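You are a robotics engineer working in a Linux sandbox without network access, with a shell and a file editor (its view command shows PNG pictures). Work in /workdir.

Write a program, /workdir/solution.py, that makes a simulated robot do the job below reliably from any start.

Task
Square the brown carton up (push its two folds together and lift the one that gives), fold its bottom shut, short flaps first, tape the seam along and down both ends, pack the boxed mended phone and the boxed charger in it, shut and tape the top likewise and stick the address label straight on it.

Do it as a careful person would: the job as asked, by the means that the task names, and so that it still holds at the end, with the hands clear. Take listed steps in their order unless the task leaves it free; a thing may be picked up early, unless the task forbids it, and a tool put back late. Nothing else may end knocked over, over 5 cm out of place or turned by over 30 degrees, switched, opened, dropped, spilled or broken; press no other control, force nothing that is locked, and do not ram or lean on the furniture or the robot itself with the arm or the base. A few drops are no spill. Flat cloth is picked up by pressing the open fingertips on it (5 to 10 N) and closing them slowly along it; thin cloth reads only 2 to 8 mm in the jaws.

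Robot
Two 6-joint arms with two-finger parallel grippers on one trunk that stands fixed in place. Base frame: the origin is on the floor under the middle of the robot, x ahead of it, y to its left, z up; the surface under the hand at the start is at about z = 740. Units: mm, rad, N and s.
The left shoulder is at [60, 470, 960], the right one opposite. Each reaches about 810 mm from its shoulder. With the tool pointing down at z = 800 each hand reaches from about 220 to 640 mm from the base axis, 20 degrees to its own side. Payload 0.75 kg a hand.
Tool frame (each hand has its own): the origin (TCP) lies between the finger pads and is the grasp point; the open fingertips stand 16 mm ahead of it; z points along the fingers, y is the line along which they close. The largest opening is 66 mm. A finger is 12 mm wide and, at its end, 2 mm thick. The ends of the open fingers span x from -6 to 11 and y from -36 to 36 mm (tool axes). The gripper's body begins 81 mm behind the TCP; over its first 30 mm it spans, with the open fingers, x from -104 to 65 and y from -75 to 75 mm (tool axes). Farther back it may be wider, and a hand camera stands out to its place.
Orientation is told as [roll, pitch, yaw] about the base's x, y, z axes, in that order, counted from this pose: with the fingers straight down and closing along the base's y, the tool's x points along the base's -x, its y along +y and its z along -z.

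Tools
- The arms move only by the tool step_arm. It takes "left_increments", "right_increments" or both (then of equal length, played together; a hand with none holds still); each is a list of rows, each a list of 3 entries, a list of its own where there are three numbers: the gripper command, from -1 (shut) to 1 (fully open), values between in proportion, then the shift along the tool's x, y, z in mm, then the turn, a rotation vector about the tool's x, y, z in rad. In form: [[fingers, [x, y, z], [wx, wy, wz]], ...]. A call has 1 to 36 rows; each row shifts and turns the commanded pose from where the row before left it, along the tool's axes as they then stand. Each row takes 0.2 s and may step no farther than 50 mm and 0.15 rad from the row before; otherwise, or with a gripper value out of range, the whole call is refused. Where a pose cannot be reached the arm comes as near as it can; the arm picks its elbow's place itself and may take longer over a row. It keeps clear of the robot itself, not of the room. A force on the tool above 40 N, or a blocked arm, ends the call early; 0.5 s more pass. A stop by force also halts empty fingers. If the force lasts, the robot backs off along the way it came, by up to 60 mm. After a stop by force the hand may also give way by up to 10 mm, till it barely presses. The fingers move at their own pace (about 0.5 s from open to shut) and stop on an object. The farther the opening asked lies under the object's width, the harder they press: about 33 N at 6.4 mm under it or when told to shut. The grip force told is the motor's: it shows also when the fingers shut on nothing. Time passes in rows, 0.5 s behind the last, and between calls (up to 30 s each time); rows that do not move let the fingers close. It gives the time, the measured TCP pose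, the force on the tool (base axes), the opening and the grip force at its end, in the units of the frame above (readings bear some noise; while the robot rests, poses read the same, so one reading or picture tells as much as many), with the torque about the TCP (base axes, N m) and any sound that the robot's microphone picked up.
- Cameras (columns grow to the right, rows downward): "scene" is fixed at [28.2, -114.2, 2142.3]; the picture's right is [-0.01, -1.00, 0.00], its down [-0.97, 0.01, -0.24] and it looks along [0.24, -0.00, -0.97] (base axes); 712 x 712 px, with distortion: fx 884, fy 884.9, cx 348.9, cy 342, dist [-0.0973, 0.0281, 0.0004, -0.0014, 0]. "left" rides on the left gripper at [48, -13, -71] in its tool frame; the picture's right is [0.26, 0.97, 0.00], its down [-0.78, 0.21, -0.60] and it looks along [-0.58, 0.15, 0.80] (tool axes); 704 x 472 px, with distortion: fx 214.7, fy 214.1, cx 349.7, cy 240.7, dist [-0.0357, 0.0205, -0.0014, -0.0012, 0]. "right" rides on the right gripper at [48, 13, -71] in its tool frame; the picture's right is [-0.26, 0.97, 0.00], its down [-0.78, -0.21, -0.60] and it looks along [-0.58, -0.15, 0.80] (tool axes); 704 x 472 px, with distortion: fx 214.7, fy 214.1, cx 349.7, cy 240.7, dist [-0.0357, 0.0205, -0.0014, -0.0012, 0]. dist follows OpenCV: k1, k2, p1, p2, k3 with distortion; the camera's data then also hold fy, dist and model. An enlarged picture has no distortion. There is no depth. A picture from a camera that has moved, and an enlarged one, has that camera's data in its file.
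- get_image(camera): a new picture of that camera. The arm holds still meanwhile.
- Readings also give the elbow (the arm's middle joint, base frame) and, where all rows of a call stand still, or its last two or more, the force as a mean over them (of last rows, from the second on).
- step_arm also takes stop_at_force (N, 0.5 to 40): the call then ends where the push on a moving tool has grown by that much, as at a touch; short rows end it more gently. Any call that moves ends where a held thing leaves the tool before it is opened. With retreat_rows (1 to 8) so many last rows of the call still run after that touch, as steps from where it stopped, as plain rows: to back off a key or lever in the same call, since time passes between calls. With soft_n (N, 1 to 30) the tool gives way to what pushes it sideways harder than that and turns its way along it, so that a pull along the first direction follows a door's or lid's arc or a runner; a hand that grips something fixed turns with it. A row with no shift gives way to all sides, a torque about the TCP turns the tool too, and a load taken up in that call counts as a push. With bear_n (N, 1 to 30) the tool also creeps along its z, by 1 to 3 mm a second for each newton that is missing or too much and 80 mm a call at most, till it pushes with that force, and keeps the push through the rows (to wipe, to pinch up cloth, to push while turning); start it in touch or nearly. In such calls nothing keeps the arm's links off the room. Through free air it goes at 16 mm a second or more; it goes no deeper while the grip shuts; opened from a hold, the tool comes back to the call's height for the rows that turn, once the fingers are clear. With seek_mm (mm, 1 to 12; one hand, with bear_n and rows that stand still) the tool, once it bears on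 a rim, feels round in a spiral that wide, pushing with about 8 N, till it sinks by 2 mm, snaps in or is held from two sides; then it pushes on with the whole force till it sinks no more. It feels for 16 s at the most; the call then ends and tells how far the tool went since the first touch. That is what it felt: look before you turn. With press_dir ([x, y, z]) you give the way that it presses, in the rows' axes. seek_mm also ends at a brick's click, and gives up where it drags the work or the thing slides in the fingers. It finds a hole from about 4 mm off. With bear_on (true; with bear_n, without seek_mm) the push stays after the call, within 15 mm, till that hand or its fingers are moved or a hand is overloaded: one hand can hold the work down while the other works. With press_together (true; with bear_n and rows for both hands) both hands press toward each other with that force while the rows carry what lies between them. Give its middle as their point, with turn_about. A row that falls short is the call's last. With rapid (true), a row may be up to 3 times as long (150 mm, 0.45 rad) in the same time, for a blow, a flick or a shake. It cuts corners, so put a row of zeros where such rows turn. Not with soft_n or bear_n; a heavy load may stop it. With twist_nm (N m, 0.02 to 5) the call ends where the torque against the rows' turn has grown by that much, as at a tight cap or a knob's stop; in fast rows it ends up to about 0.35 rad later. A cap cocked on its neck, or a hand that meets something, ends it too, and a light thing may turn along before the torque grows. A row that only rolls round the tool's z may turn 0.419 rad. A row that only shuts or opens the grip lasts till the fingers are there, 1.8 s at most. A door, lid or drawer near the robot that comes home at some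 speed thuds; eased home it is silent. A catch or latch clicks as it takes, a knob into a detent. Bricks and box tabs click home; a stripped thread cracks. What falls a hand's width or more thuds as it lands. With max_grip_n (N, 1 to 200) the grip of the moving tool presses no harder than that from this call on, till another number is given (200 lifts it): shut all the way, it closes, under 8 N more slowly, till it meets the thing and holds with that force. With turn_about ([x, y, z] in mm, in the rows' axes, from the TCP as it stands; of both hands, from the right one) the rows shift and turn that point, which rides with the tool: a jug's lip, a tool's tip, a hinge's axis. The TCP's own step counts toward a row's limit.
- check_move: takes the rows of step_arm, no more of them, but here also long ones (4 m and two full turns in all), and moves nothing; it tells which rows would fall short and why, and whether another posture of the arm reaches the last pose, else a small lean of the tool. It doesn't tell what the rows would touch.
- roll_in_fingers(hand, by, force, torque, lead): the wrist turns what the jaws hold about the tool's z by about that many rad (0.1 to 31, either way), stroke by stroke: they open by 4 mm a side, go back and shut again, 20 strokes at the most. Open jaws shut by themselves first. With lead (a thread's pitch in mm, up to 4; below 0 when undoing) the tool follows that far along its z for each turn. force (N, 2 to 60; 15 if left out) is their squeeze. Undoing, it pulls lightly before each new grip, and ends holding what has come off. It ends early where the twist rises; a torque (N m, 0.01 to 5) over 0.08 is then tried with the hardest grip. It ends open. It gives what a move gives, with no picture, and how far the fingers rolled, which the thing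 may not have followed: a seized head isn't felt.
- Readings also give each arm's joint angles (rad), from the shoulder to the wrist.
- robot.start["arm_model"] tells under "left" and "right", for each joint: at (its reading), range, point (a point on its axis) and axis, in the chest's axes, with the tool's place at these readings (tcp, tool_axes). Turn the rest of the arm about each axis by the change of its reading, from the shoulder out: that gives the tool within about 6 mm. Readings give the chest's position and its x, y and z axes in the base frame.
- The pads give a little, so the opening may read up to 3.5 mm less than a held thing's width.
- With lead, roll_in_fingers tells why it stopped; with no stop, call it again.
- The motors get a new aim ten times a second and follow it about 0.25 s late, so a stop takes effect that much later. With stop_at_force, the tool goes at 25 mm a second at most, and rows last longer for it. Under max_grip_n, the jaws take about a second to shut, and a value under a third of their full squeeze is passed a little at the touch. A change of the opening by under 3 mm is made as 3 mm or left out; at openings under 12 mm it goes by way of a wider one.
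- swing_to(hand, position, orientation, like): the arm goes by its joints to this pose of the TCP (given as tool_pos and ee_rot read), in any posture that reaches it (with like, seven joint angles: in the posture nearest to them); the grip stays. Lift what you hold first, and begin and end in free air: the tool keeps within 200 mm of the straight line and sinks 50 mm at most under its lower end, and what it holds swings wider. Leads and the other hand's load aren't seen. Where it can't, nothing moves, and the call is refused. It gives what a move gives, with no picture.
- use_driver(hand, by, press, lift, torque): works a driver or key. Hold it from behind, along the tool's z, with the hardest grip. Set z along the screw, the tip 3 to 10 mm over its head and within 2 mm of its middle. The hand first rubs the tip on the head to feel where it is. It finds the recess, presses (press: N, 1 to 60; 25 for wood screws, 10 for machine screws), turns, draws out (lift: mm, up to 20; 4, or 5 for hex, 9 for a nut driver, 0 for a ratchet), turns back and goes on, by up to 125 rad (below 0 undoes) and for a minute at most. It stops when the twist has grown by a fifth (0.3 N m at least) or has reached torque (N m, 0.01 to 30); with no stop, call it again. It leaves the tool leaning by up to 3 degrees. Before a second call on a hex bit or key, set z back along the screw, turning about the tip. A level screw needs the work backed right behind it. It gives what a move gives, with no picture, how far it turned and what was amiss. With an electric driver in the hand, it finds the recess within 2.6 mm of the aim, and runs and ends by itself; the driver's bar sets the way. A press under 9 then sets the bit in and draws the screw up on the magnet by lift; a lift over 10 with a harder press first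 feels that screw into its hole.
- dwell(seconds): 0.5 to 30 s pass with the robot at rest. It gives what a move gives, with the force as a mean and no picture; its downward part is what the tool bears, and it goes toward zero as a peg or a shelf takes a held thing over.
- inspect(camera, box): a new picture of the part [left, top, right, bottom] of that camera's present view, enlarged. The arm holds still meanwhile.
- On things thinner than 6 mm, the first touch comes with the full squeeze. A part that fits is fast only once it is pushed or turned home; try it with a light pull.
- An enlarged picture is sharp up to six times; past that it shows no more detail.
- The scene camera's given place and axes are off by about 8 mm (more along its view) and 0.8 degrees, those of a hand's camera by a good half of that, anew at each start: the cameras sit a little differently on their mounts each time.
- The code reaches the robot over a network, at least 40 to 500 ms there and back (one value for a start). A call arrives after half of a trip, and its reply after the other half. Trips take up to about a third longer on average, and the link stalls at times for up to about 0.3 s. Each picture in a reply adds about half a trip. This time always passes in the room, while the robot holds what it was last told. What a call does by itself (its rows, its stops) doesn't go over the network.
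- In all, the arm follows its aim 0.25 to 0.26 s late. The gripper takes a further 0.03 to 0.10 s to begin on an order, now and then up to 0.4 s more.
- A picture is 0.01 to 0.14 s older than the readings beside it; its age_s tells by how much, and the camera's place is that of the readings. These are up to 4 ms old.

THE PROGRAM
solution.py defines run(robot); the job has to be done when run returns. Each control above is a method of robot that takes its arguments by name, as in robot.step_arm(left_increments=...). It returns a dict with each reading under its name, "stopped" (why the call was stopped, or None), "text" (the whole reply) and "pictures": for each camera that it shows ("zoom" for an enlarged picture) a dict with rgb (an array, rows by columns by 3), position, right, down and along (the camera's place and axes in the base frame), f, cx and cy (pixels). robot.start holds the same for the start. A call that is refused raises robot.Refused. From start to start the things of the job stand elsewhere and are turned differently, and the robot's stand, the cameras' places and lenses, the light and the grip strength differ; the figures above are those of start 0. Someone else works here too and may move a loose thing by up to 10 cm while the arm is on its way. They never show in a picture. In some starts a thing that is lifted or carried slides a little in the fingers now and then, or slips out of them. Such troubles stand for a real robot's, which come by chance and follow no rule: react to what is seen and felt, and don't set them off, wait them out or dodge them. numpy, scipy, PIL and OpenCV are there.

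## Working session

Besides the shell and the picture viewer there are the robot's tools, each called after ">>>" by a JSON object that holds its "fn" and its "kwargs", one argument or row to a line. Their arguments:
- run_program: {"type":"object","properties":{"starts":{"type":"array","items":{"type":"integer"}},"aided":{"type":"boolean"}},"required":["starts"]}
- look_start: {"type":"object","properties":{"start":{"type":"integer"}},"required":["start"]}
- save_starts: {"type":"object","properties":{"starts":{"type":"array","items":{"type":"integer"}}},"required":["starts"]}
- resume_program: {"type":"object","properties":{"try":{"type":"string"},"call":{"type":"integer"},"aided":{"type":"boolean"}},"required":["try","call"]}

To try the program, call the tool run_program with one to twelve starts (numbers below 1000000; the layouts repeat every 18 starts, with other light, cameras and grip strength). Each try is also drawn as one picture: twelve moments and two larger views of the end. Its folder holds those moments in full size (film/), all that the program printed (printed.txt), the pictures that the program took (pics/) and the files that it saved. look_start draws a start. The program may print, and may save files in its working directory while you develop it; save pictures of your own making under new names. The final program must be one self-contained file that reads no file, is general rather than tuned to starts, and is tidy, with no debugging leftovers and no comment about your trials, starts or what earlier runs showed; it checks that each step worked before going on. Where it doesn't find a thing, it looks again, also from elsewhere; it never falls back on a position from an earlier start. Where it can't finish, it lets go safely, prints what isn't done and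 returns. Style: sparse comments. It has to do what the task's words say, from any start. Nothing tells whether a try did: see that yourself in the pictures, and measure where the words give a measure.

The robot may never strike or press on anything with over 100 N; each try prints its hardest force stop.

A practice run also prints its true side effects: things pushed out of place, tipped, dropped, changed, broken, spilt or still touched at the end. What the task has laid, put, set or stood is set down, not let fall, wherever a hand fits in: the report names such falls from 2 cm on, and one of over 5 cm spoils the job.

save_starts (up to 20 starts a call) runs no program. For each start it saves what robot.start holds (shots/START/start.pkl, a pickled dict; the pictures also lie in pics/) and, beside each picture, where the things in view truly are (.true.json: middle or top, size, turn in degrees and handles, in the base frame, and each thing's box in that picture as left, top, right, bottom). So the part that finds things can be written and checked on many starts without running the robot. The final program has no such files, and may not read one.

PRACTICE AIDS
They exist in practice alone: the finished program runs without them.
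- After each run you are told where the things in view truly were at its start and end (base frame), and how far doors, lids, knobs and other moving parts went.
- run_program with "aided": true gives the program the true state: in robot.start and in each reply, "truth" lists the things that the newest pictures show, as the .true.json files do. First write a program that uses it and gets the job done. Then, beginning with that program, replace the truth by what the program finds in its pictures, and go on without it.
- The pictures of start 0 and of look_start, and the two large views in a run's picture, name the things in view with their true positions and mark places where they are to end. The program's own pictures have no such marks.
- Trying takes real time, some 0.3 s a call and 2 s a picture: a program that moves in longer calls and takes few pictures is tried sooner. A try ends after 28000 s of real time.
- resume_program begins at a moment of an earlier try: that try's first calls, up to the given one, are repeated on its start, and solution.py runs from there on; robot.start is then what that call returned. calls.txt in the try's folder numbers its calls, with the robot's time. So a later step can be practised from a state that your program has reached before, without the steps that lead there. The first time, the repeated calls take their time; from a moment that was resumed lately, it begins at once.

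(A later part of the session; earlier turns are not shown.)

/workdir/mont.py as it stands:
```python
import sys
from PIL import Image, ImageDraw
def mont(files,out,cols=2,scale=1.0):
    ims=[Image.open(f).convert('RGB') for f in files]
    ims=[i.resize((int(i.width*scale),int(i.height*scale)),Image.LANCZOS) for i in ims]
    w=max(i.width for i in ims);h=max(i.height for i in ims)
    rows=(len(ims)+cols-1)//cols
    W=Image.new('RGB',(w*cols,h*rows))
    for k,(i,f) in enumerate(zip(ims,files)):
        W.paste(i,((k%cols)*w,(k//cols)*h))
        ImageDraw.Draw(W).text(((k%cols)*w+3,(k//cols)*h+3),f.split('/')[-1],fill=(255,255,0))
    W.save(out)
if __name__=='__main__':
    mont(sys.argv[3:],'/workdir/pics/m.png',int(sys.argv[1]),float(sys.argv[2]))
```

View /workdir/pics/m1.png

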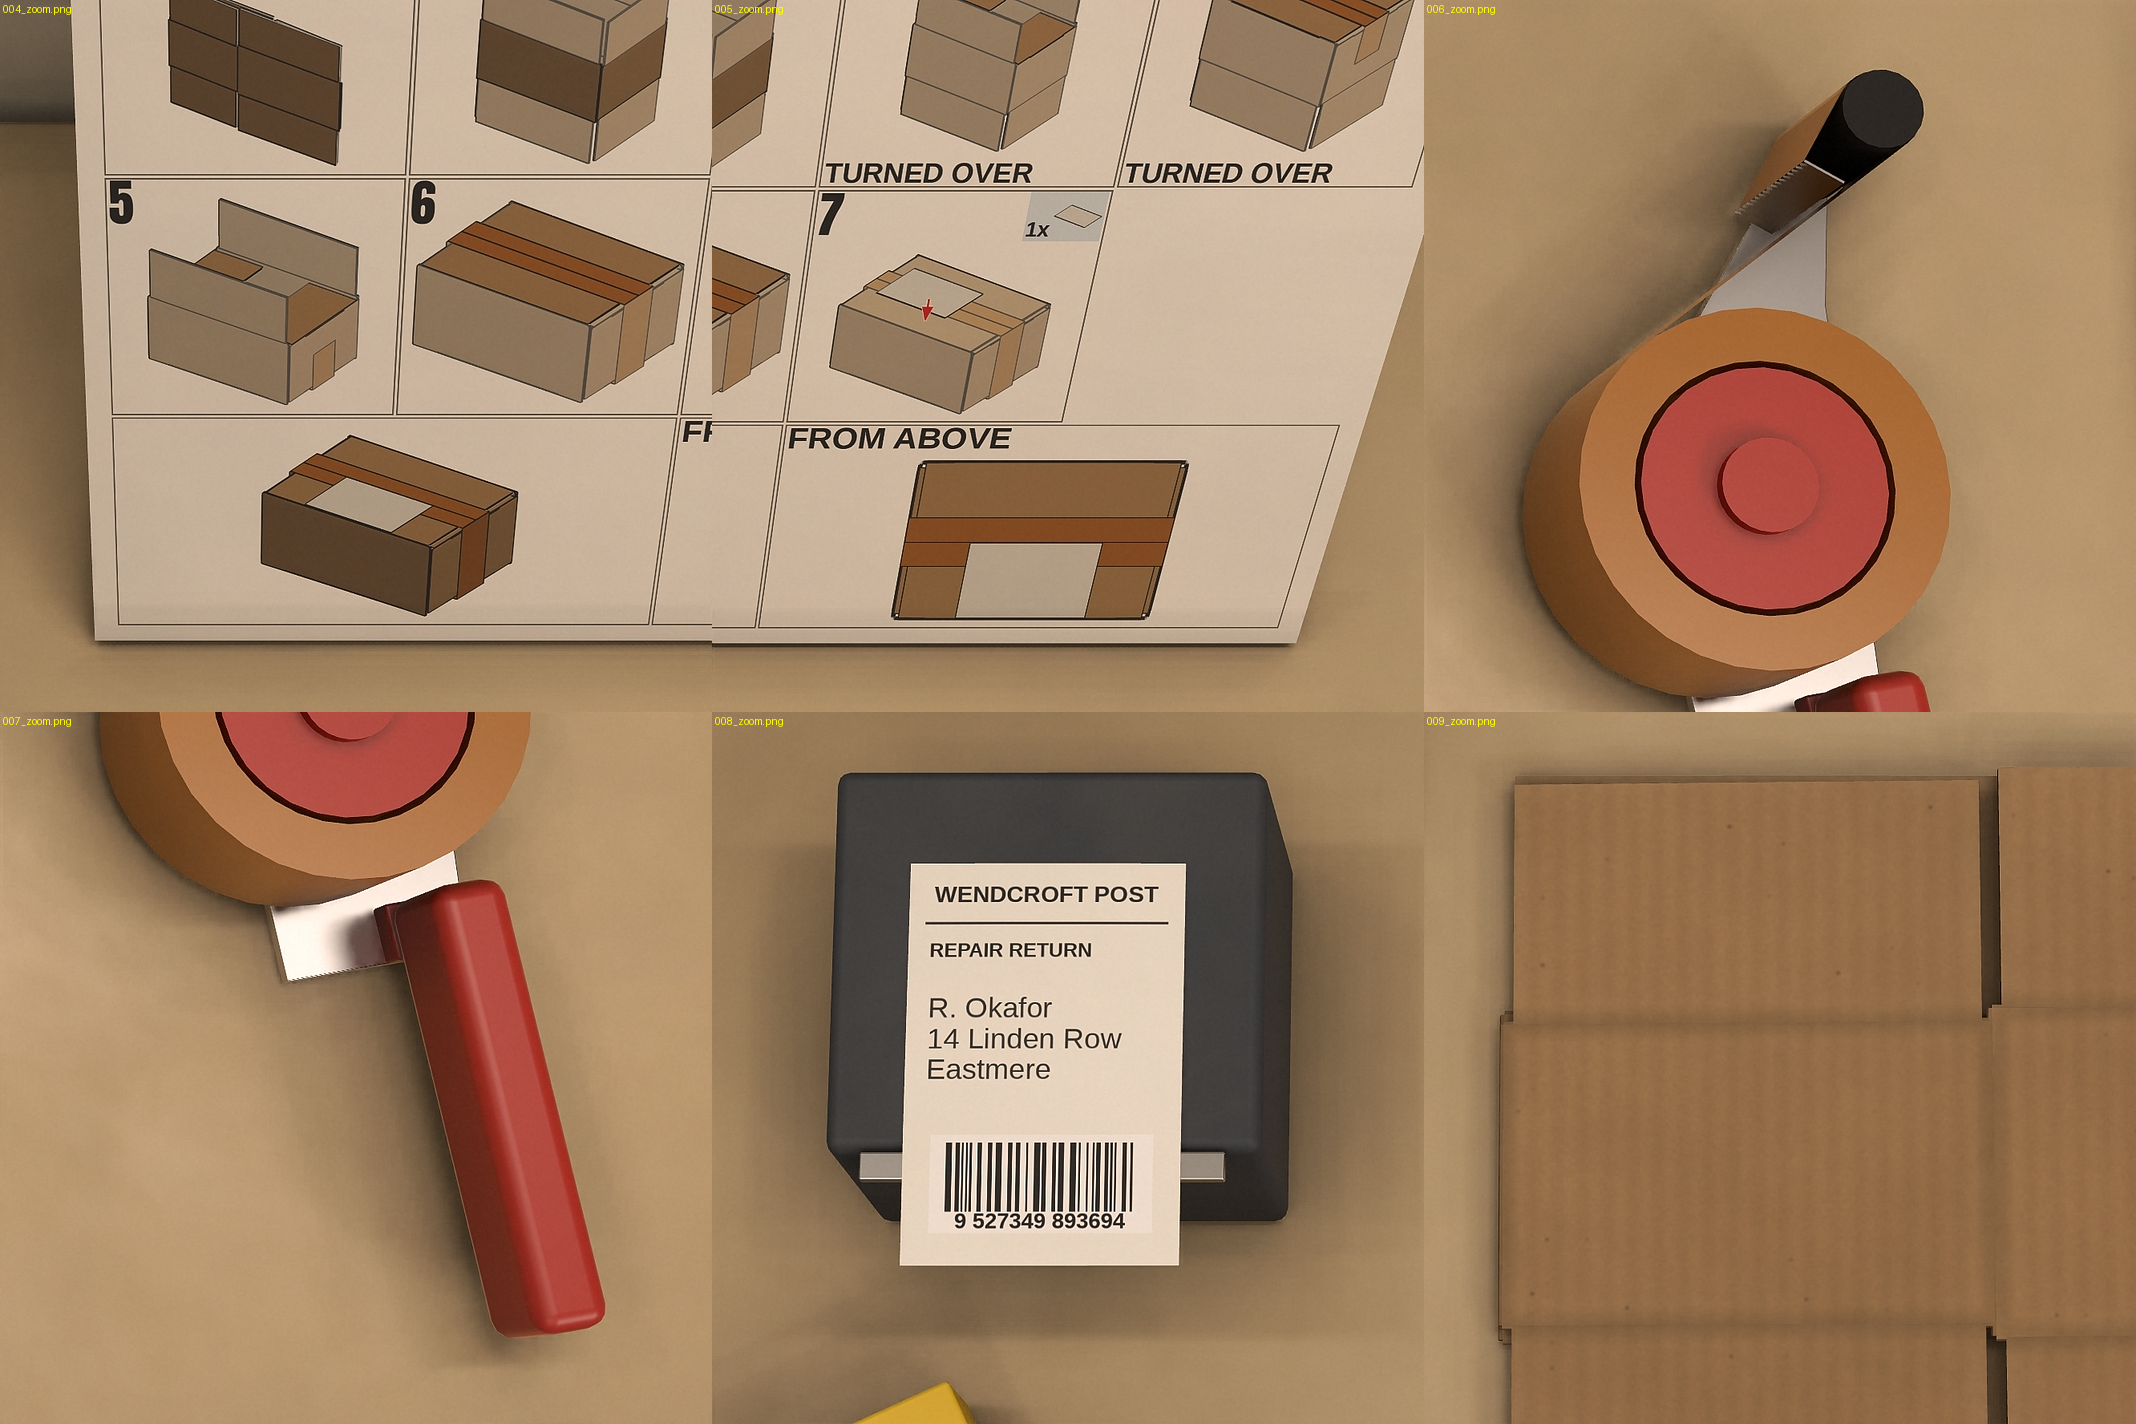

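View /workdir/pics/m.png

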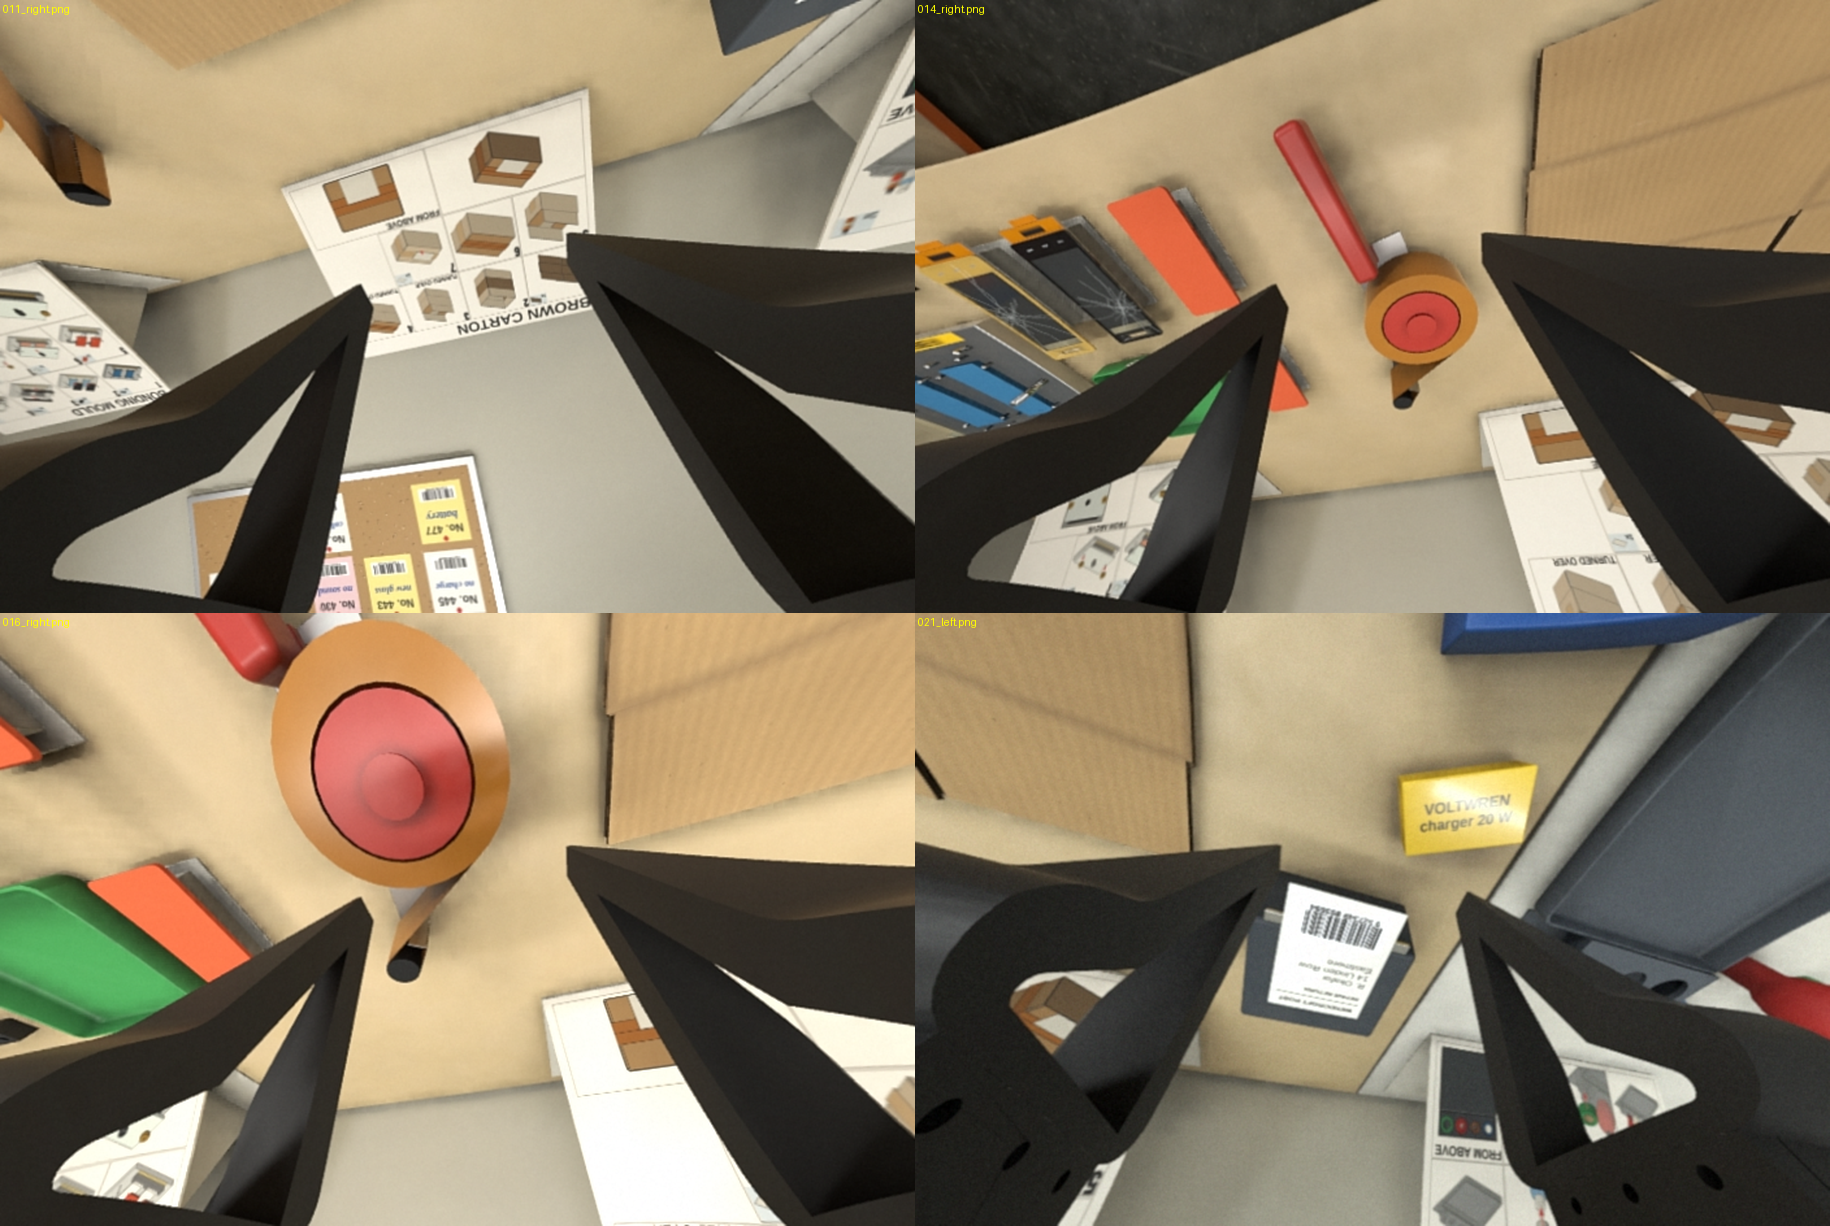

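```bash
mkdir -p /workdir/dev; cd /workdir; cat > dev/lib0.py <<'EOF'
import numpy as np, json, cv2
from scipy.spatial.transform import Rotation as Rot
R0=np.diag([-1.,1,-1])
np.set_printoptions(precision=1,suppress=True,linewidth=200)
def toR(e): return Rot.from_euler('xyz',e).as_matrix()@R0
def toE(R): return Rot.from_matrix(R@R0).as_euler('xyz')
def V(*a): return np.array(a,float)
def unit(v): return np.asarray(v,float)/np.linalg.norm(v)
def rot(axis,deg): return Rot.from_rotvec(unit(axis)*np.radians(deg)).as_matrix()
X,Y,Z=np.eye(3)
def rv(R): return Rot.from_matrix(R).as_rotvec()
EOF
cat > dev/e1.py <<'EOF'
def run(robot):
    def pr(tag,r): print(tag,r['clock'],r['right_tool_pos'],r['right_ee_rot'],r['right_contact_force'],r['stopped'],list(r['pictures']), len(r.get('truth',[])))
    pr('s',robot.start)
    z=[1,[0,0,0],[0,0,0]]
    r=robot.step_arm(right_increments=[[1,[-40,0,0],[0,0,0]]]*2); pr('x+80',r); print(r['text'][-300:]); print(r.keys())
    for i in range(3):
        r=robot.step_arm(right_increments=[z]); pr('zero',r)
    r=robot.step_arm(right_increments=[[1,[0,0,40],[0,0,0]]]*2); pr('z-80',r)
    for i in range(4):
        r=robot.step_arm(right_increments=[[1,[0,0,-2],[0,0,0]]]); pr('z+2',r)
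    for i in range(4):
        r=robot.step_arm(right_increments=[[1,[0,2,0],[0,0,0]]]); pr('y+2',r)
    for i in range(4):
        r=robot.step_arm(right_increments=[[1,[0,-2,0],[0,0,0]]]); pr('y-2',r)
    r=robot.step_arm(right_increments=[[-1,[0,0,40],[0,0,0]]]*3); pr('z-120',r)
    r=robot.step_arm(right_increments=[[-1,[0,0,5],[0,0,0]]]*20,stop_at_force=6); pr('touch',r); print(r['text'][-300:])
    for i in range(2):
        r=robot.step_arm(right_increments=[[-1,[0,0,0],[0,0,0]]]); pr('zero',r)
    for i in range(5):
        r=robot.step_arm(right_increments=[[-1,[0,0,3],[0,0,0]]]); pr('press',r)
    r=robot.step_arm(right_increments=[[-1,[0,0,-40],[0,0,0]]]*3); pr('up',r)
    r=robot.check_move(right_increments=[[-1,[0,0,-900],[0,0,0]]]); print(r)
    r=robot.swing_to(hand='right',position=[400,-80,950],orientation=[0,0,0]); pr('swing',r)
    r=robot.step_arm(right_increments=[[-1,[0,0,0],[0,0,0]]]); pr('zero',r)
    r=robot.swing_to(hand='left',position=[400,150,1000],orientation=[-1.2,0,0]); print(r['left_tool_pos'],r['left_ee_rot'])
    robot.get_image(camera='left')
    r=robot.step_arm(right_increments=[[-1,[0,0,0],[0,0,0.1309]]]*12); pr('turn',r)
    robot.get_image(camera='left')
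    r=robot.step_arm(right_increments=[[1,[0,0,0],[0,0,0]]]); pr('open',r)
    robot.get_image(camera='left')
EOF
cat dev/lib0.py dev/e1.py > solution.py
```

```text
(no output)
```

>>> {"fn": "run_program", "kwargs": {
  "starts": [3],
  "aided": true
}}

```text
start 3: the program ran to its end; ended at 40 s after 36 calls; force stops 0; side effects: none; picture: runs/003_start3/film.png
truly, at the start (base frame, mm): brown carton middle [480.0, -30.0, 742.0], turned -90.0 degrees; boxed mended phone middle [381.0, 276.0, 765.0], turned -71.0 degrees; brown carton inside top [435.0, -30.0, 818.0], turned -90.0 degrees; boxed charger middle [496.0, 266.0, 755.0], turned 115.0 degrees; address label middle [615.0, 205.0, 815.0], turned -90.0 degrees; brown carton front bottom flap middle [391.0, -30.0, 742.0], turned to 0.0 degrees (shut 90.0, open 0.0); brown carton left bottom flap middle [395.0, 5.0, 748.0], turned to 0.0 degrees (shut 90.0, open 0.0); brown carton back bottom flap middle [391.0, -180.0, 751.0], turned to 0.0 degrees (shut 90.0, open 0.0); brown carton left wall middle [480.0, 5.0, 748.0], turned to 2.0 degrees (shut 90.0, open 0.0); brown carton back wall middle [480.0, -180.0, 751.0], turned to 178.0 degrees (shut 90.0, open 0.0); brown carton left top flap middle [565.0, 5.0, 748.0], turned to 0.0 degrees (shut 90.0, open 0.0); brown carton front top flap middle [569.0, -30.0, 742.0], turned to 0.0 degrees (shut 90.0, open 0.0); brown carton back top flap middle [569.0, -180.0, 751.0], turned to 0.0 degrees (shut 90.0, open 0.0); label feeder middle [641.0, 205.0, 777.0], turned -90.0 degrees; grey caddy middle [491.0, 490.0, 764.0], turned -90.0 degrees
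truly, at the end (base frame, mm): brown carton middle [478.0, -33.0, 742.0], turned -90.0 degrees; boxed mended phone middle [381.0, 276.0, 765.0], turned -71.0 degrees; brown carton inside top [433.0, -32.0, 818.0], turned -90.0 degrees; boxed charger middle [496.0, 266.0, 755.0], turned 115.0 degrees; address label middle [615.0, 205.0, 815.0], turned -90.0 degrees; brown carton front bottom flap middle [389.0, -32.0, 742.0], turned to 0.0 degrees (shut 90.0, open 0.0); brown carton left bottom flap middle [393.0, 3.0, 748.0], turned to 0.3 degrees (shut 90.0, open 0.0); brown carton back bottom flap middle [389.0, -182.0, 751.0], turned to 0.1 degrees (shut 90.0, open 0.0); brown carton left wall middle [478.0, 3.0, 748.0], turned to 2.0 degrees (shut 90.0, open 0.0); brown carton back wall middle [478.0, -182.0, 751.0], turned to 178.0 degrees (shut 90.0, open 0.0); brown carton front top flap middle [567.0, -33.0, 742.0], turned to 0.0 degrees (shut 90.0, open 0.0); brown carton left top flap middle [563.0, 2.0, 748.0], turned to 0.0 degrees (shut 90.0, open 0.0); brown carton back top flap middle [566.0, -183.0, 751.0], turned to 0.0 degrees (shut 90.0, open 0.0); label feeder middle [641.0, 205.0, 777.0], turned -90.0 degrees; red tape gun middle [494.0, -421.0, 769.0], turned 10.0 degrees; grey caddy middle [491.0, 490.0, 764.0], turned -90.0 degrees
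truly, parts that move: brown carton front bottom flap turns from 90 (shut) to 0 (open) degrees: 0 at the start, 0 to 0 on the way, 0 at the end; brown carton left bottom flap turns from 90 (shut) to 0 (open) degrees: 0 at the start, 0 to 0.4 on the way, 0.3 at the end; brown carton back bottom flap turns from 90 (shut) to 0 (open) degrees: 0 at the start, 0 to 0.1 on the way, 0.1 at the end; brown carton left wall turns from 90 (shut) to 0 (open) degrees: 2 at the start, 2 to 2 on the way, 2 at the end; brown carton back wall turns from 90 (shut) to 0 (open) degrees: 178 at the start, 178 to 178 on the way, 178 at the end; brown carton left top flap turns from 90 (shut) to 0 (open) degrees: 0 at the start, 0 to 0 on the way, 0 at the end; brown carton front top flap turns from 90 (shut) to 0 (open) degrees: 0 at the start, 0 to 0 on the way, 0 at the end; brown carton back top flap turns from 90 (shut) to 0 (open) degrees: 0 at the start, 0 to 0 on the way, 0 at the end
dles': [[360.0, 3.0, 742.0]], 'moves': 'turns', 'axis': [0.0, 1.0, 0.0], 'pivot': [427.0, -32.0, 742.0], 'now': 0.0, 'shut_open': [90.0, 0.0]}, {'name': 'brown carton left bottom flap', 'centre': [393.0, 3.0, 748.0], 'handles': [[363.0, -21.0, 749.0]], 'moves': 'turns', 'axis': [0.0, -1.0, 0.03], 'pivot': [431.0, 3.0, 748.0], 'now': 0.3, 'shut_open': [90.0, 0.0]}, {'name': 'brown carton left wall', 'centre': [478.0, 3.0, 748.0], 'moves': 'turns', 'axis': [-1.0, 0.0, 0.0], 'pivot': [478.0, -72.0, 749.0], 'now': 2.0, 'shut_open': [90.0, 0.0]}, {'name': 'brown carton back bottom flap', 'centre': [389.0, -182.0, 751.0], 'handles': [[359.0, -218.0, 751.0]], 'moves': 'turns', 'axis': [0.0, -1.0, 0.0], 'pivot': [427.0, -182.0, 751.0], 'now': 0.1, 'shut_open': [90.0, 0.0]}, {'name': 'brown carton back wall', 'centre':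 [478.0, -182.0, 751.0], 'moves': 'turns', 'axis': [-1.0, 0.0, 0.0], 'pivot': [477.0, -292.0, 749.0], 'now': 178.0, 'shut_open': [90.0, 0.0]}, {'name': 'brown carton front top flap', 'centre': [567.0, -33.0, 742.0], 'handles': [[597.0, -33.0, 742.0]], 'moves': 'turns', 'axis': [0.0, -1.0, 0.0], 'pivot': [529.0, -33.0, 742.0], 'now': 0.0, 'shut_open': [90.0, 0.0]}, {'name': 'brown carton left top flap', 'centre': [563.0, 2.0, 748.0], 'handles': [[593.0, 2.0, 748.0]], 'moves': 'turns', 'axis': [0.0, 1.0, -0.03], 'pivot': [525.0, 2.0, 748.0], 'now': 0.0, 'shut_open': [90.0, 0.0]}, {'name': 'brown carton back top flap', 'centre': [566.0, -183.0, 751.0], 'handles': [[596.0, -183.0, 751.0]], 'moves': 'turns', 'axis': [0.0, 1.0, 0.0], 'pivot': [528.0, -183.0, 751.0], 'now': 0.0, 'shut_open': [90.0, 0.0]}, {'name': 'red tape gun', 'centre': [494.0, -421.0, 769.0], 'size': [307.0, 125.0, 58.0], 'yaw': 10.0, 'tilt': 0, 'foot_top_z': [740.0, 798.0], 'handles': [[405.0, -454.0, 769.0]]}, {'name': 'label feeder', 'centre': [641.0, 205.0, 777.0], 'size': [120.0, 118.0, 75.0], 'yaw': -90.0, 'tilt': 0, 'foot_top_z': [740.0, 815.0]}, {'name': 'grey caddy', 'centre': [491.0, 490.0, 764.0], 'size': [220.0, 268.0, 48.0], 'yaw': -90.0, 'tilt': 0, 'foot_top_z': [740.0, 788.0]}], 'pictures': {}}
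swing 30.8 [398.6, -82.3, 921.5] [-0.038, 0.035, -0.002] [-0.6, 0.5, -2.7] None [] 16
zero 31.7 [398.6, -82.6, 922.1] [-0.04, 0.035, -0.002] [-0.3, 0.2, -4.1] None [] 16
[398.2, 149.1, 998.7] [-1.19, 0.004, -0.009]
turn 37.7 [398.1, -82.1, 926.2] [-0.035, -0.038, -1.562] [1.9, 1.2, -2.3] None [] 16
open 39.3 [398.4, -82.2, 926.7] [-0.033, -0.038, -1.571] [2.3, 3.1, -1.7] None [] 16
```

```bash
cd /workdir; cut -c1-420 runs/003_start3/printed.txt; python3 mont.py 3 0.9 runs/003_start3/pics/0[1-9]*_left.png
```

```text
s 0.0 [345.9, -75.7, 1028.3] [-0.01, 0.009, 0.0] [0.1, 0.0, -0.3] None ['scene', 'right', 'left'] 15
x+80 1.1 [423.8, -75.2, 1030.8] [-0.01, 0.009, 0.0] [-5.2, -6.0, -3.4] None [] 16
 65.9
right_gripper_force: 0.0
right_joint angles: [0.827, 0.827, 0.0, 0.363, -0.002, 1.965, 0.826]
right_elbow: [236.8, -278.2, 1119.0]
right joints allow a turn about the tool's z of: [2.094, -3.84]
chest position: [-0.2, -0.1, 960.0]
chest axes: [[1.0, 0.0, 0.0], [0.0, 1.0, 0.0], [0.0, 0.0, 1.0]]
dict_keys(['stopped', 'text', 'clock', 'left_tool_pos', 'left_ee_rot', 'left_contact_force', 'left_ft_torque', 'left_finger_gap', 'left_gripper_force', 'left_joint angles', 'left_elbow', 'right_tool_pos', 'right_ee_rot', 'right_contact_force', 'right_ft_torque', 'right_finger_gap', 'right_gripper_force', 'right_joint angles', 'right_elbow', "right joints allow a turn about the tool's z of", 'chest position', 'chest a
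zero 2.0 [425.5, -73.8, 1036.8] [0.005, -0.007, 0.002] [0.7, 1.0, 1.3] None [] 16
zero 3.0 [425.5, -73.9, 1036.5] [0.005, -0.007, 0.0] [0.0, 0.1, 1.0] None [] 16
zero 3.9 [425.3, -74.1, 1036.3] [0.003, -0.005, 0.0] [0.0, -0.1, 1.2] None [] 16
z-80 5.0 [423.6, -76.2, 930.7] [-0.04, 0.035, 0.0] [8.1, 8.3, 0.9] None [] 16
z+2 5.9 [423.5, -75.8, 933.2] [-0.035, 0.031, 0.0] [-0.8, -0.2, -2.8] None [] 16
z+2 6.8 [423.9, -75.7, 935.6] [-0.033, 0.032, 0.0] [-0.4, -0.7, -3.0] None [] 16
z+2 7.7 [423.6, -76.1, 936.1] [-0.035, 0.033, 0.0] [1.1, 2.0, -2.5] None [] 16
z+2 8.6 [424.1, -75.6, 939.1] [-0.033, 0.03, 0.0] [-0.7, -1.1, -3.3] None [] 16
y+2 9.5 [424.4, -75.1, 941.8] [-0.029, 0.028, 0.0] [-2.4, -0.8, -2.9] None [] 16
y+2 10.4 [425.9, -73.7, 947.9] [-0.023, 0.021, 0.0] [-3.3, -3.8, -2.6] None [] 16
y+2 11.3 [426.2, -72.2, 950.8] [-0.018, 0.018, 0.0] [-4.3, -5.8, -2.7] None [] 16
y+2 12.3 [426.3, -70.1, 955.8] [-0.011, 0.01, 0.0] [-6.0, -7.1, -2.7] None [] 16
y-2 13.2 [426.2, -70.2, 955.6] [-0.011, 0.01, 0.002] [3.6, 3.5, 1.2] None [] 16
y-2 14.1 [425.2, -71.2, 951.9] [-0.017, 0.016, 0.002] [3.9, 5.2, 2.1] None [] 16
y-2 15.0 [424.9, -72.3, 950.0] [-0.021, 0.019, 0.002] [4.3, 6.0, 2.3] None [] 16
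y-2 15.9 [424.8, -74.4, 944.7] [-0.026, 0.026, 0.0] [6.1, 7.1, 2.0] None [] 16
z-120 17.2 [424.6, -74.8, 845.5] [0.002, 0.0, 0.0] [1.0, 0.3, 2.5] None [] 16
touch 21.8 [426.3, -73.0, 761.9] [0.007, -0.007, 0.001] [-0.7, 0.9, 0.7] stopped in row 19 (right hand): the force on the tool changed by as much as was asked; the commanded pose now lies on the row's line, as far along as the tool got [] 16
he tool's z of: [2.094, -3.84]
chest position: [-0.2, -0.1, 960.0]
chest axes: [[1.0, 0.0, 0.0001], [0.0, 1.0, 0.0], [-0.0001, 0.0, 1.0]]
stopped in row 19 (right hand): the force on the tool changed by as much as was asked; the commanded pose now lies on the row's line, as far along as the tool got
zero 22.7 [426.2, -73.0, 761.9] [0.007, -0.005, 0.002] [-0.5, -0.1, 0.2] None [] 16
zero 23.7 [426.2, -73.0, 761.9] [0.007, -0.005, 0.002] [0.2, 0.6, 0.1] None [] 16
press 24.6 [426.2, -73.0, 761.9] [0.007, -0.005, 0.002] [0.0, -1.3, 0.2] None [] 16
press 25.5 [426.2, -73.0, 761.9] [0.007, -0.005, 0.002] [-1.3, -1.5, 3.7] None [] 16
press 26.4 [426.9, -72.0, 761.8] [0.012, -0.01, 0.002] [-2.3, -3.7, 5.8] None [] 16
press 27.3 [427.3, -71.5, 761.8] [0.014, -0.012, 0.002] [-4.6, -4.9, 6.8] None [] 16
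press 28.2 [428.0, -70.8, 762.0] [0.015, -0.014, 0.002] [-6.2, -8.5, 11.2] None [] 16
up 29.5 [422.4, -77.1, 848.6] [-0.017, 0.016, 0.002] [-0.4, -0.3, -2.1] None [] 16
{'stopped': None, 'text': 'right hand would fall short: row 1 (row 1: the arm is stretched; short by 721.0 mm and 0.0 rad; no clear posture reaches the last pose from here)', 'right hand would fall short': 'row 1 (row 1: the arm is stretched; short by 721.0 mm and 0.0 rad; no clear posture reaches the last pose from here)', 'truth': [{'name': 'brown carton', 'centre': [478.0, -33.0, 742.0], 'size': [220.0, 101.0, 4.0
swing 30.8 [398.6, -82.3, 921.5] [-0.038, 0.035, -0.002] [-0.6, 0.5, -2.7] None [] 16
zero 31.7 [398.6, -82.6, 922.1] [-0.04, 0.035, -0.002] [-0.3, 0.2, -4.1] None [] 16
[398.2, 149.1, 998.7] [-1.19, 0.004, -0.009]
turn 37.7 [398.1, -82.1, 926.2] [-0.035, -0.038, -1.562] [1.9, 1.2, -2.3] None [] 16
open 39.3 [398.4, -82.2, 926.7] [-0.033, -0.038, -1.571] [2.3, 3.1, -1.7] None [] 16
```

View /workdir/pics/m.png

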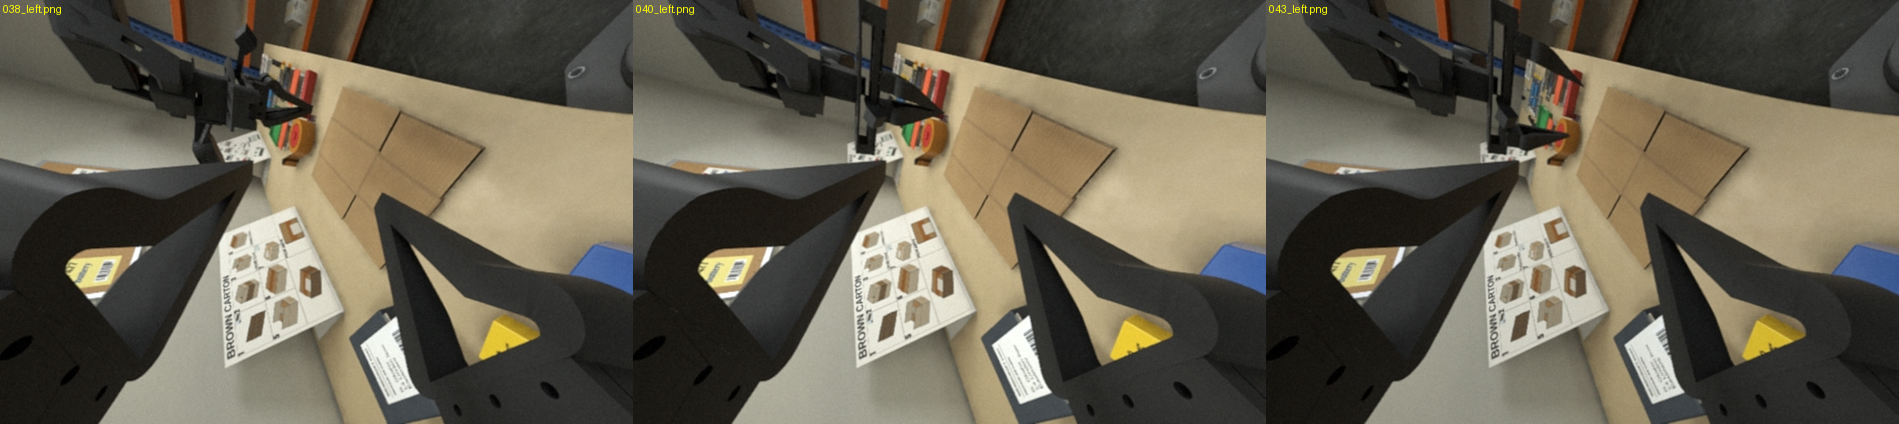

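```bash
cd /workdir; cat > dev/e2.py <<'EOF'
import pickle
def run(robot):
    rng=np.random.default_rng(1)
    log=[]
    cmd={}
    def rec(r,kind,paths=None):
        log.append(dict(kind=kind,cmd={h:(cmd[h][0].copy(),cmd[h][1].copy()) for h in cmd},paths=paths,r={k:v for k,v in r.items() if k not in('pictures','text')}))
        if r['stopped']: print(kind,r['stopped'])
    def swing(h,p,R):
        r=robot.swing_to(hand=h,position=list(map(float,p)),orientation=toE(R).tolist()); cmd[h]=(V(*p),R); rec(r,'swing'+h)
    def move(tg,n):
        kw={};paths={}
        for h,(p,R) in tg.items():
            p0,Ra=cmd[h]; w=rv(Ra.T@R); rows=[];paths[h]=[]
            for i in range(n):
                Ri=Ra@Rot.from_rotvec(w*i/n).as_matrix()
                rows.append([1,(Ri.T@(p-p0)/n).tolist(),(w/n).tolist()])
                paths[h].append((p0+(p-p0)*(i+1)/n,Ra@Rot.from_rotvec(w*(i+1)/n).as_matrix()))
            kw[h+'_increments']=rows; cmd[h]=(p,R)
        rec(robot.step_arm(**kw),'move',paths)
    base={'left':[(V(350,220,950),R0),(V(420,120,950),rot(X,-45)@R0),(V(480,300,1000),rot(Y,-80)@R0)],
          'right':[(V(350,-220,900),R0),(V(420,-180,950),rot(X,45)@R0),(V(480,-300,1000),rot(Y,-80)@R0)]}
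    for k in range(3):
        for h in base: swing(h,*base[h][k])
        for i in range(30):
            big=i%3==0
            tg={}
            for h in base:
                if big:
                    tg[h]=(base[h][k][0]+rng.uniform(-50,50,3),Rot.from_rotvec(rng.uniform(-.25,.25,3)).as_matrix()@base[h][k][1])
                else:
                    tg[h]=(cmd[h][0]+rng.uniform(-12,12,3),Rot.from_rotvec(rng.uniform(-.05,.05,3)).as_matrix()@cmd[h][1])
            move(tg,7 if big else 3)
    pickle.dump((robot.start['arm_model'],log),open('log.pkl','wb'))
EOF
cat dev/lib0.py dev/e2.py > solution.py
```

```text
(no output)
```

>>> {"fn": "run_program", "kwargs": {
  "starts": [3,9]
}}

```text
start 3: the program ran to its end; ended at 158 s after 96 calls; force stops 0; side effects: none; picture: runs/004_start3/film.png
truly, at the start (base frame, mm): brown carton middle [480.0, -30.0, 742.0], turned -90.0 degrees; boxed mended phone middle [381.0, 276.0, 765.0], turned -71.0 degrees; brown carton inside top [435.0, -30.0, 818.0], turned -90.0 degrees; boxed charger middle [496.0, 266.0, 755.0], turned 115.0 degrees; address label middle [615.0, 205.0, 815.0], turned -90.0 degrees; brown carton front bottom flap middle [391.0, -30.0, 742.0], turned to 0.0 degrees (shut 90.0, open 0.0); brown carton left bottom flap middle [395.0, 5.0, 748.0], turned to 0.0 degrees (shut 90.0, open 0.0); brown carton back bottom flap middle [391.0, -180.0, 751.0], turned to 0.0 degrees (shut 90.0, open 0.0); brown carton left wall middle [480.0, 5.0, 748.0], turned to 2.0 degrees (shut 90.0, open 0.0); brown carton back wall middle [480.0, -180.0, 751.0], turned to 178.0 degrees (shut 90.0, open 0.0); brown carton left top flap middle [565.0, 5.0, 748.0], turned to 0.0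 degrees (shut 90.0, open 0.0); brown carton front top flap middle [569.0, -30.0, 742.0], turned to 0.0 degrees (shut 90.0, open 0.0); brown carton back top flap middle [569.0, -180.0, 751.0], turned to 0.0 degrees (shut 90.0, open 0.0); label feeder middle [641.0, 205.0, 777.0], turned -90.0 degrees; grey caddy middle [491.0, 490.0, 764.0], turned -90.0 degrees
truly, at the end (base frame, mm): brown carton middle [480.0, -30.0, 742.0], turned -90.0 degrees; boxed mended phone middle [381.0, 276.0, 765.0], turned -71.0 degrees; brown carton inside top [435.0, -30.0, 818.0], turned -90.0 degrees; boxed charger middle [496.0, 266.0, 755.0], turned 115.0 degrees; address label middle [615.0, 205.0, 815.0], turned -90.0 degrees; brown carton back wall middle [480.0, -180.0, 751.0], turned to 178.0 degrees (shut 90.0, open 0.0); brown carton back top flap middle [569.0, -180.0, 751.0], turned to 0.0 degrees (shut 90.0, open 0.0); label feeder middle [641.0, 205.0, 777.0], turned -90.0 degrees; red tape gun middle [494.0, -421.0, 769.0], turned 10.0 degrees; brown carton back bottom flap middle [391.0, -180.0, 751.0], turned to 0.0 degrees (shut 90.0, open 0.0); grey caddy middle [491.0, 490.0, 764.0], turned -90.0 degrees; brown carton front top flap middle [569.0, -30.0, 742.0], turned to 0.0 degrees (shut 90.0, open 0.0); brown carton left wall middle [480.0, 5.0, 748.0], turned to 2.0 degrees (shut 90.0, open 0.0); brown carton front bottom flap middle [391.0, -30.0, 742.0], turned to 0.0 degrees (shut 90.0, open 0.0); brown carton left top flap middle [565.0, 5.0, 748.0], turned to 0.0 degrees (shut 90.0, open 0.0); brown carton left bottom flap middle [395.0, 5.0, 748.0], turned to 0.0 degrees (shut 90.0, open 0.0)
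truly, parts that move: brown carton front bottom flap turns from 90 (shut) to 0 (open) degrees: 0 at the start, 0 to 0 on the way, 0 at the end; brown carton left bottom flap turns from 90 (shut) to 0 (open) degrees: 0 at the start, 0 to 0 on the way, 0 at the end; brown carton back bottom flap turns from 90 (shut) to 0 (open) degrees: 0 at the start, 0 to 0 on the way, 0 at the end; brown carton left wall turns from 90 (shut) to 0 (open) degrees: 2 at the start, 2 to 2 on the way, 2 at the end; brown carton back wall turns from 90 (shut) to 0 (open) degrees: 178 at the start, 178 to 178 on the way, 178 at the end; brown carton left top flap turns from 90 (shut) to 0 (open) degrees: 0 at the start, 0 to 0 on the way, 0 at the end; brown carton front top flap turns from 90 (shut) to 0 (open) degrees: 0 at the start, 0 to 0 on the way, 0 at the end; brown carton back top flap turns from 90 (shut) to 0 (open) degrees: 0 at the start, 0 to 0 on the way, 0 at the end

start 9: the program ran to its end; ended at 156 s after 96 calls; force stops 0; side effects: none; picture: runs/004_start9/film.png
truly, at the start (base frame, mm): brown carton middle [378.0, -125.0, 742.0], turned -92.0 degrees; boxed mended phone middle [313.0, 136.0, 765.0], turned 102.0 degrees; brown carton inside top [333.0, -123.0, 818.0], turned -92.0 degrees; boxed charger middle [458.0, 108.0, 755.0], turned -138.0 degrees; address label middle [608.0, 111.0, 815.0], turned -68.0 degrees; brown carton back top flap middle [461.0, -278.0, 751.0], turned to 0.0 degrees (shut 90.0, open 0.0); brown carton back wall middle [372.0, -275.0, 751.0], turned to 178.0 degrees (shut 90.0, open 0.0); brown carton front top flap middle [466.0, -128.0, 742.0], turned to 0.0 degrees (shut 90.0, open 0.0);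 brown carton back bottom flap middle [283.0, -271.0, 751.0], turned to 0.0 degrees (shut 90.0, open 0.0); brown carton left top flap middle [464.0, -93.0, 748.0], turned to 0.0 degrees (shut 90.0, open 0.0); brown carton left wall middle [379.0, -90.0, 748.0], turned to 2.0 degrees (shut 90.0, open 0.0); brown carton front bottom flap middle [289.0, -122.0, 742.0], turned to 0.0 degrees (shut 90.0, open 0.0); brown carton left bottom flap middle [294.0, -87.0, 748.0], turned to 0.0 degrees (shut 90.0, open 0.0); red tape gun middle [444.0, -471.0, 769.0], turned 10.0 degrees; leaflet middle [745.0, -247.0, 873.0], turned -92.0 degrees; label feeder middle [632.0, 121.0, 777.0], turned -68.0 degrees
truly, at the end (base frame, mm): brown carton middle [378.0, -125.0, 742.0], turned -92.0 degrees; boxed mended phone middle [313.0, 136.0, 765.0], turned 102.0 degrees; brown carton inside top [333.0, -123.0, 818.0], turned -92.0 degrees; boxed charger middle [458.0, 108.0, 755.0], turned -138.0 degrees; address label middle [608.0, 111.0, 815.0], turned -68.0 degrees; brown carton back top flap middle [461.0, -278.0, 751.0], turned to 0.0 degrees (shut 90.0, open 0.0); leaflet middle [745.0, -247.0, 873.0], turned -92.0 degrees; grey caddy middle [441.0, 440.0, 764.0], turned -90.0 degrees; brown carton front top flap middle [466.0, -128.0, 742.0], turned to 0.0 degrees (shut 90.0, open 0.0); brown carton back wall middle [372.0, -275.0, 751.0], turned to 178.0 degrees (shut 90.0, open 0.0); label feeder middle [632.0, 121.0, 777.0], turned -68.0 degrees; brown carton left top flap middle [464.0, -93.0, 748.0], turned to 0.0 degrees (shut 90.0, open 0.0); brown carton left wall middle [379.0, -90.0, 748.0], turned to 2.0 degrees (shut 90.0, open 0.0); red tape gun middle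 [444.0, -471.0, 769.0], turned 10.0 degrees; brown carton back bottom flap middle [283.0, -271.0, 751.0], turned to 0.0 degrees (shut 90.0, open 0.0); brown carton front bottom flap middle [289.0, -122.0, 742.0], turned to 0.0 degrees (shut 90.0, open 0.0)
truly, parts that move: brown carton back top flap turns from 90 (shut) to 0 (open) degrees: 0 at the start, 0 to 0 on the way, 0 at the end; brown carton back wall turns from 90 (shut) to 0 (open) degrees: 178 at the start, 178 to 178 on the way, 178 at the end; brown carton front top flap turns from 90 (shut) to 0 (open) degrees: 0 at the start, 0 to 0 on the way, 0 at the end; brown carton back bottom flap turns from 90 (shut) to 0 (open) degrees: 0 at the start, 0 to 0 on the way, 0 at the end; brown carton left top flap turns from 90 (shut) to 0 (open) degrees: 0 at the start, 0 to 0 on the way, 0 at the end; brown carton left wall turns from 90 (shut) to 0 (open) degrees: 2 at the start, 2 to 2 on the way, 2 at the end; brown carton front bottom flap turns from 90 (shut) to 0 (open) degrees: 0 at the start, 0 to 0 on the way, 0 at the end; brown carton left bottom flap turns from 90 (shut) to 0 (open) degrees: 0 at the start, 0 to 0 on the way, 0 at the end
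```

```bash
cd /workdir; ls runs/*
```

```text
runs/002_start3:
calls.txt
film
film.png
pics
printed.txt
solution.py

runs/003_start3:
calls.txt
film
film.png
pics
printed.txt
solution.py

runs/004_start3:
calls.txt
film
film.png
log.pkl
pics
printed.txt
solution.py

runs/004_start9:
calls.txt
film
film.png
log.pkl
pics
printed.txt
solution.py
```

```bash
cd /workdir; cat > dev/fit1.py <<'EOF'
exec(open('dev/lib0.py').read())
import pickle
np.set_printoptions(precision=4)
from scipy.optimize import least_squares
J=[0,1,3,4,5,6]
def Rx(a): c,s=np.cos(a),np.sin(a); return np.array([[1,0,0],[0,c,-s],[0,s,c]])
def Ry(a): c,s=np.cos(a),np.sin(a); return np.array([[c,0,s],[0,1,0],[-s,0,c]])
def Rz(a): c,s=np.cos(a),np.sin(a); return np.array([[c,-s,0],[s,c,0],[0,0,1]])
for run in ('004_start3','004_start9'):
  am,log=pickle.load(open(f'runs/{run}/log.pkl','rb'))
  for h in ('left','right'):
    m=am[h]
    def fk(q):
        R=np.eye(3);t=np.zeros(3)
        for j,qq in zip(J,q):
            a=unit(m['axis'][j]);p=V(*m['point'][j]);Rj=Rot.from_rotvec(a*(qq-m['at'][j])).as_matrix()
            t=t+R@(p-Rj@p);R=R@Rj
        return R@V(*m['tcp'])+t+V(0,0,960),R@np.array(m['tool_axes']).T
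    E=[]
    for l in log:
        q=np.array(l['r'][h+'_joint angles'])[J]
        p,R=fk(q);E.append(np.r_[p-l['r'][h+'_tool_pos'],rv(R@toR(l['r'][h+'_ee_rot']).T)])
    print(run,h,np.mean(E,0),np.std(E,0))
    # zero configuration
    R=np.eye(3);t=np.zeros(3)
    for j in J:
        a=unit(m['axis'][j]);p=V(*m['point'][j]);Rj=Rot.from_rotvec(-a*m['at'][j]).as_matrix()
        print('  ',j,R@a,R@p+t)
        t=t+R@(p-Rj@p);R=R@Rj
    print('  ',R@V(*m['tcp'])+t,(R@np.array(m['tool_axes']).T).ravel())
EOF
python3 dev/fit1.py
```

```text
004_start3 left [ 0.0469 -0.0292 -0.0533 -0.0001  0.0001 -0.    ] [0.2645 0.2907 0.353  0.0009 0.001  0.0011]
   0 [ 0.  0. -1.] [ 60. 470. -48.]
   1 [0. 1. 0.] [ 60. 470.   0.]
   3 [ 0.  1. -0.] [119.5834 469.9701 299.9669]
   4 [-0.0001  0.     -1.    ] [119.5174 469.9782 499.9285]
   5 [0.0001 1.     0.0001] [119.5325 470.0142 599.95  ]
   6 [-0.0001  0.0001 -1.    ] [119.5124 469.9864 704.7592]
   [119.4249 470.0168 799.767 ] [ 1.      0.001  -0.0007 -0.0009  1.     -0.      0.0008  0.      1.    ]
004_start3 right [-0.0255  0.0627 -0.0478  0.0001 -0.0002  0.0001] [0.2621 0.2489 0.3399 0.0009 0.001  0.0011]
   0 [0. 0. 1.] [  60.  -470.   -48.1]
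   1 [-0.0001  1.      0.    ] [  60. -470.   -0.]
   3 [-0.0001  1.      0.    ] [ 119.5329 -469.9855  299.9852]
   4 [-0.0001 -0.0001  1.    ] [ 119.5239 -470.062   500.0024]
   5 [-0.0002  1.      0.0001] [ 119.5702 -470.0305  600.0172]
   6 [-0. -0.  1.] [ 119.5709 -470.0753  704.7279]
   [ 119.5228 -470.0139  799.7365] [ 1.     -0.0009 -0.0008  0.0009  1.     -0.      0.0008  0.      1.    ]
004_start9 left [-0.0703 -0.0069 -0.0191 -0.     -0.      0.0001] [0.2201 0.2623 0.33   0.0009 0.001  0.0009]
   0 [ 0.  0. -1.] [ 60. 470. -48.]
   1 [-0.  1.  0.] [ 60. 470.   0.]
   3 [-0.  1.  0.] [119.5381 469.9939 300.0222]
   4 [-0.0001 -0.     -1.    ] [119.5866 469.9989 500.0251]
   5 [ 0.      1.     -0.0001] [119.6137 469.9708 600.066 ]
   6 [-0.0001 -0.0001 -1.    ] [119.6204 470.0569 704.7752]
   [119.6342 470.0169 799.783 ] [ 1.      0.0008 -0.0007 -0.0008  1.      0.0001  0.0007 -0.0001  1.    ]
004_start9 right [-0.0702  0.0727 -0.0064 -0.0002  0.0001  0.0002] [0.2283 0.2746 0.3464 0.0009 0.0011 0.0011]
   0 [0. 0. 1.] [  60.  -470.   -48.1]
   1 [-0.  1.  0.] [  60. -470.    0.]
   3 [-0.  1.  0.] [ 119.533  -469.9677  299.9795]
   4 [ 0. -0.  1.] [ 119.4695 -470.0125  500.0361]
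   5 [-0.  1.  0.] [ 119.5435 -470.05    600.0046]
   6 [ 0.0001 -0.      1.    ] [ 119.5795 -469.9681  704.7126]
   [ 119.4602 -469.9665  799.7181] [ 1.     -0.0009 -0.0007  0.0008  1.     -0.      0.0007  0.      1.    ]
```

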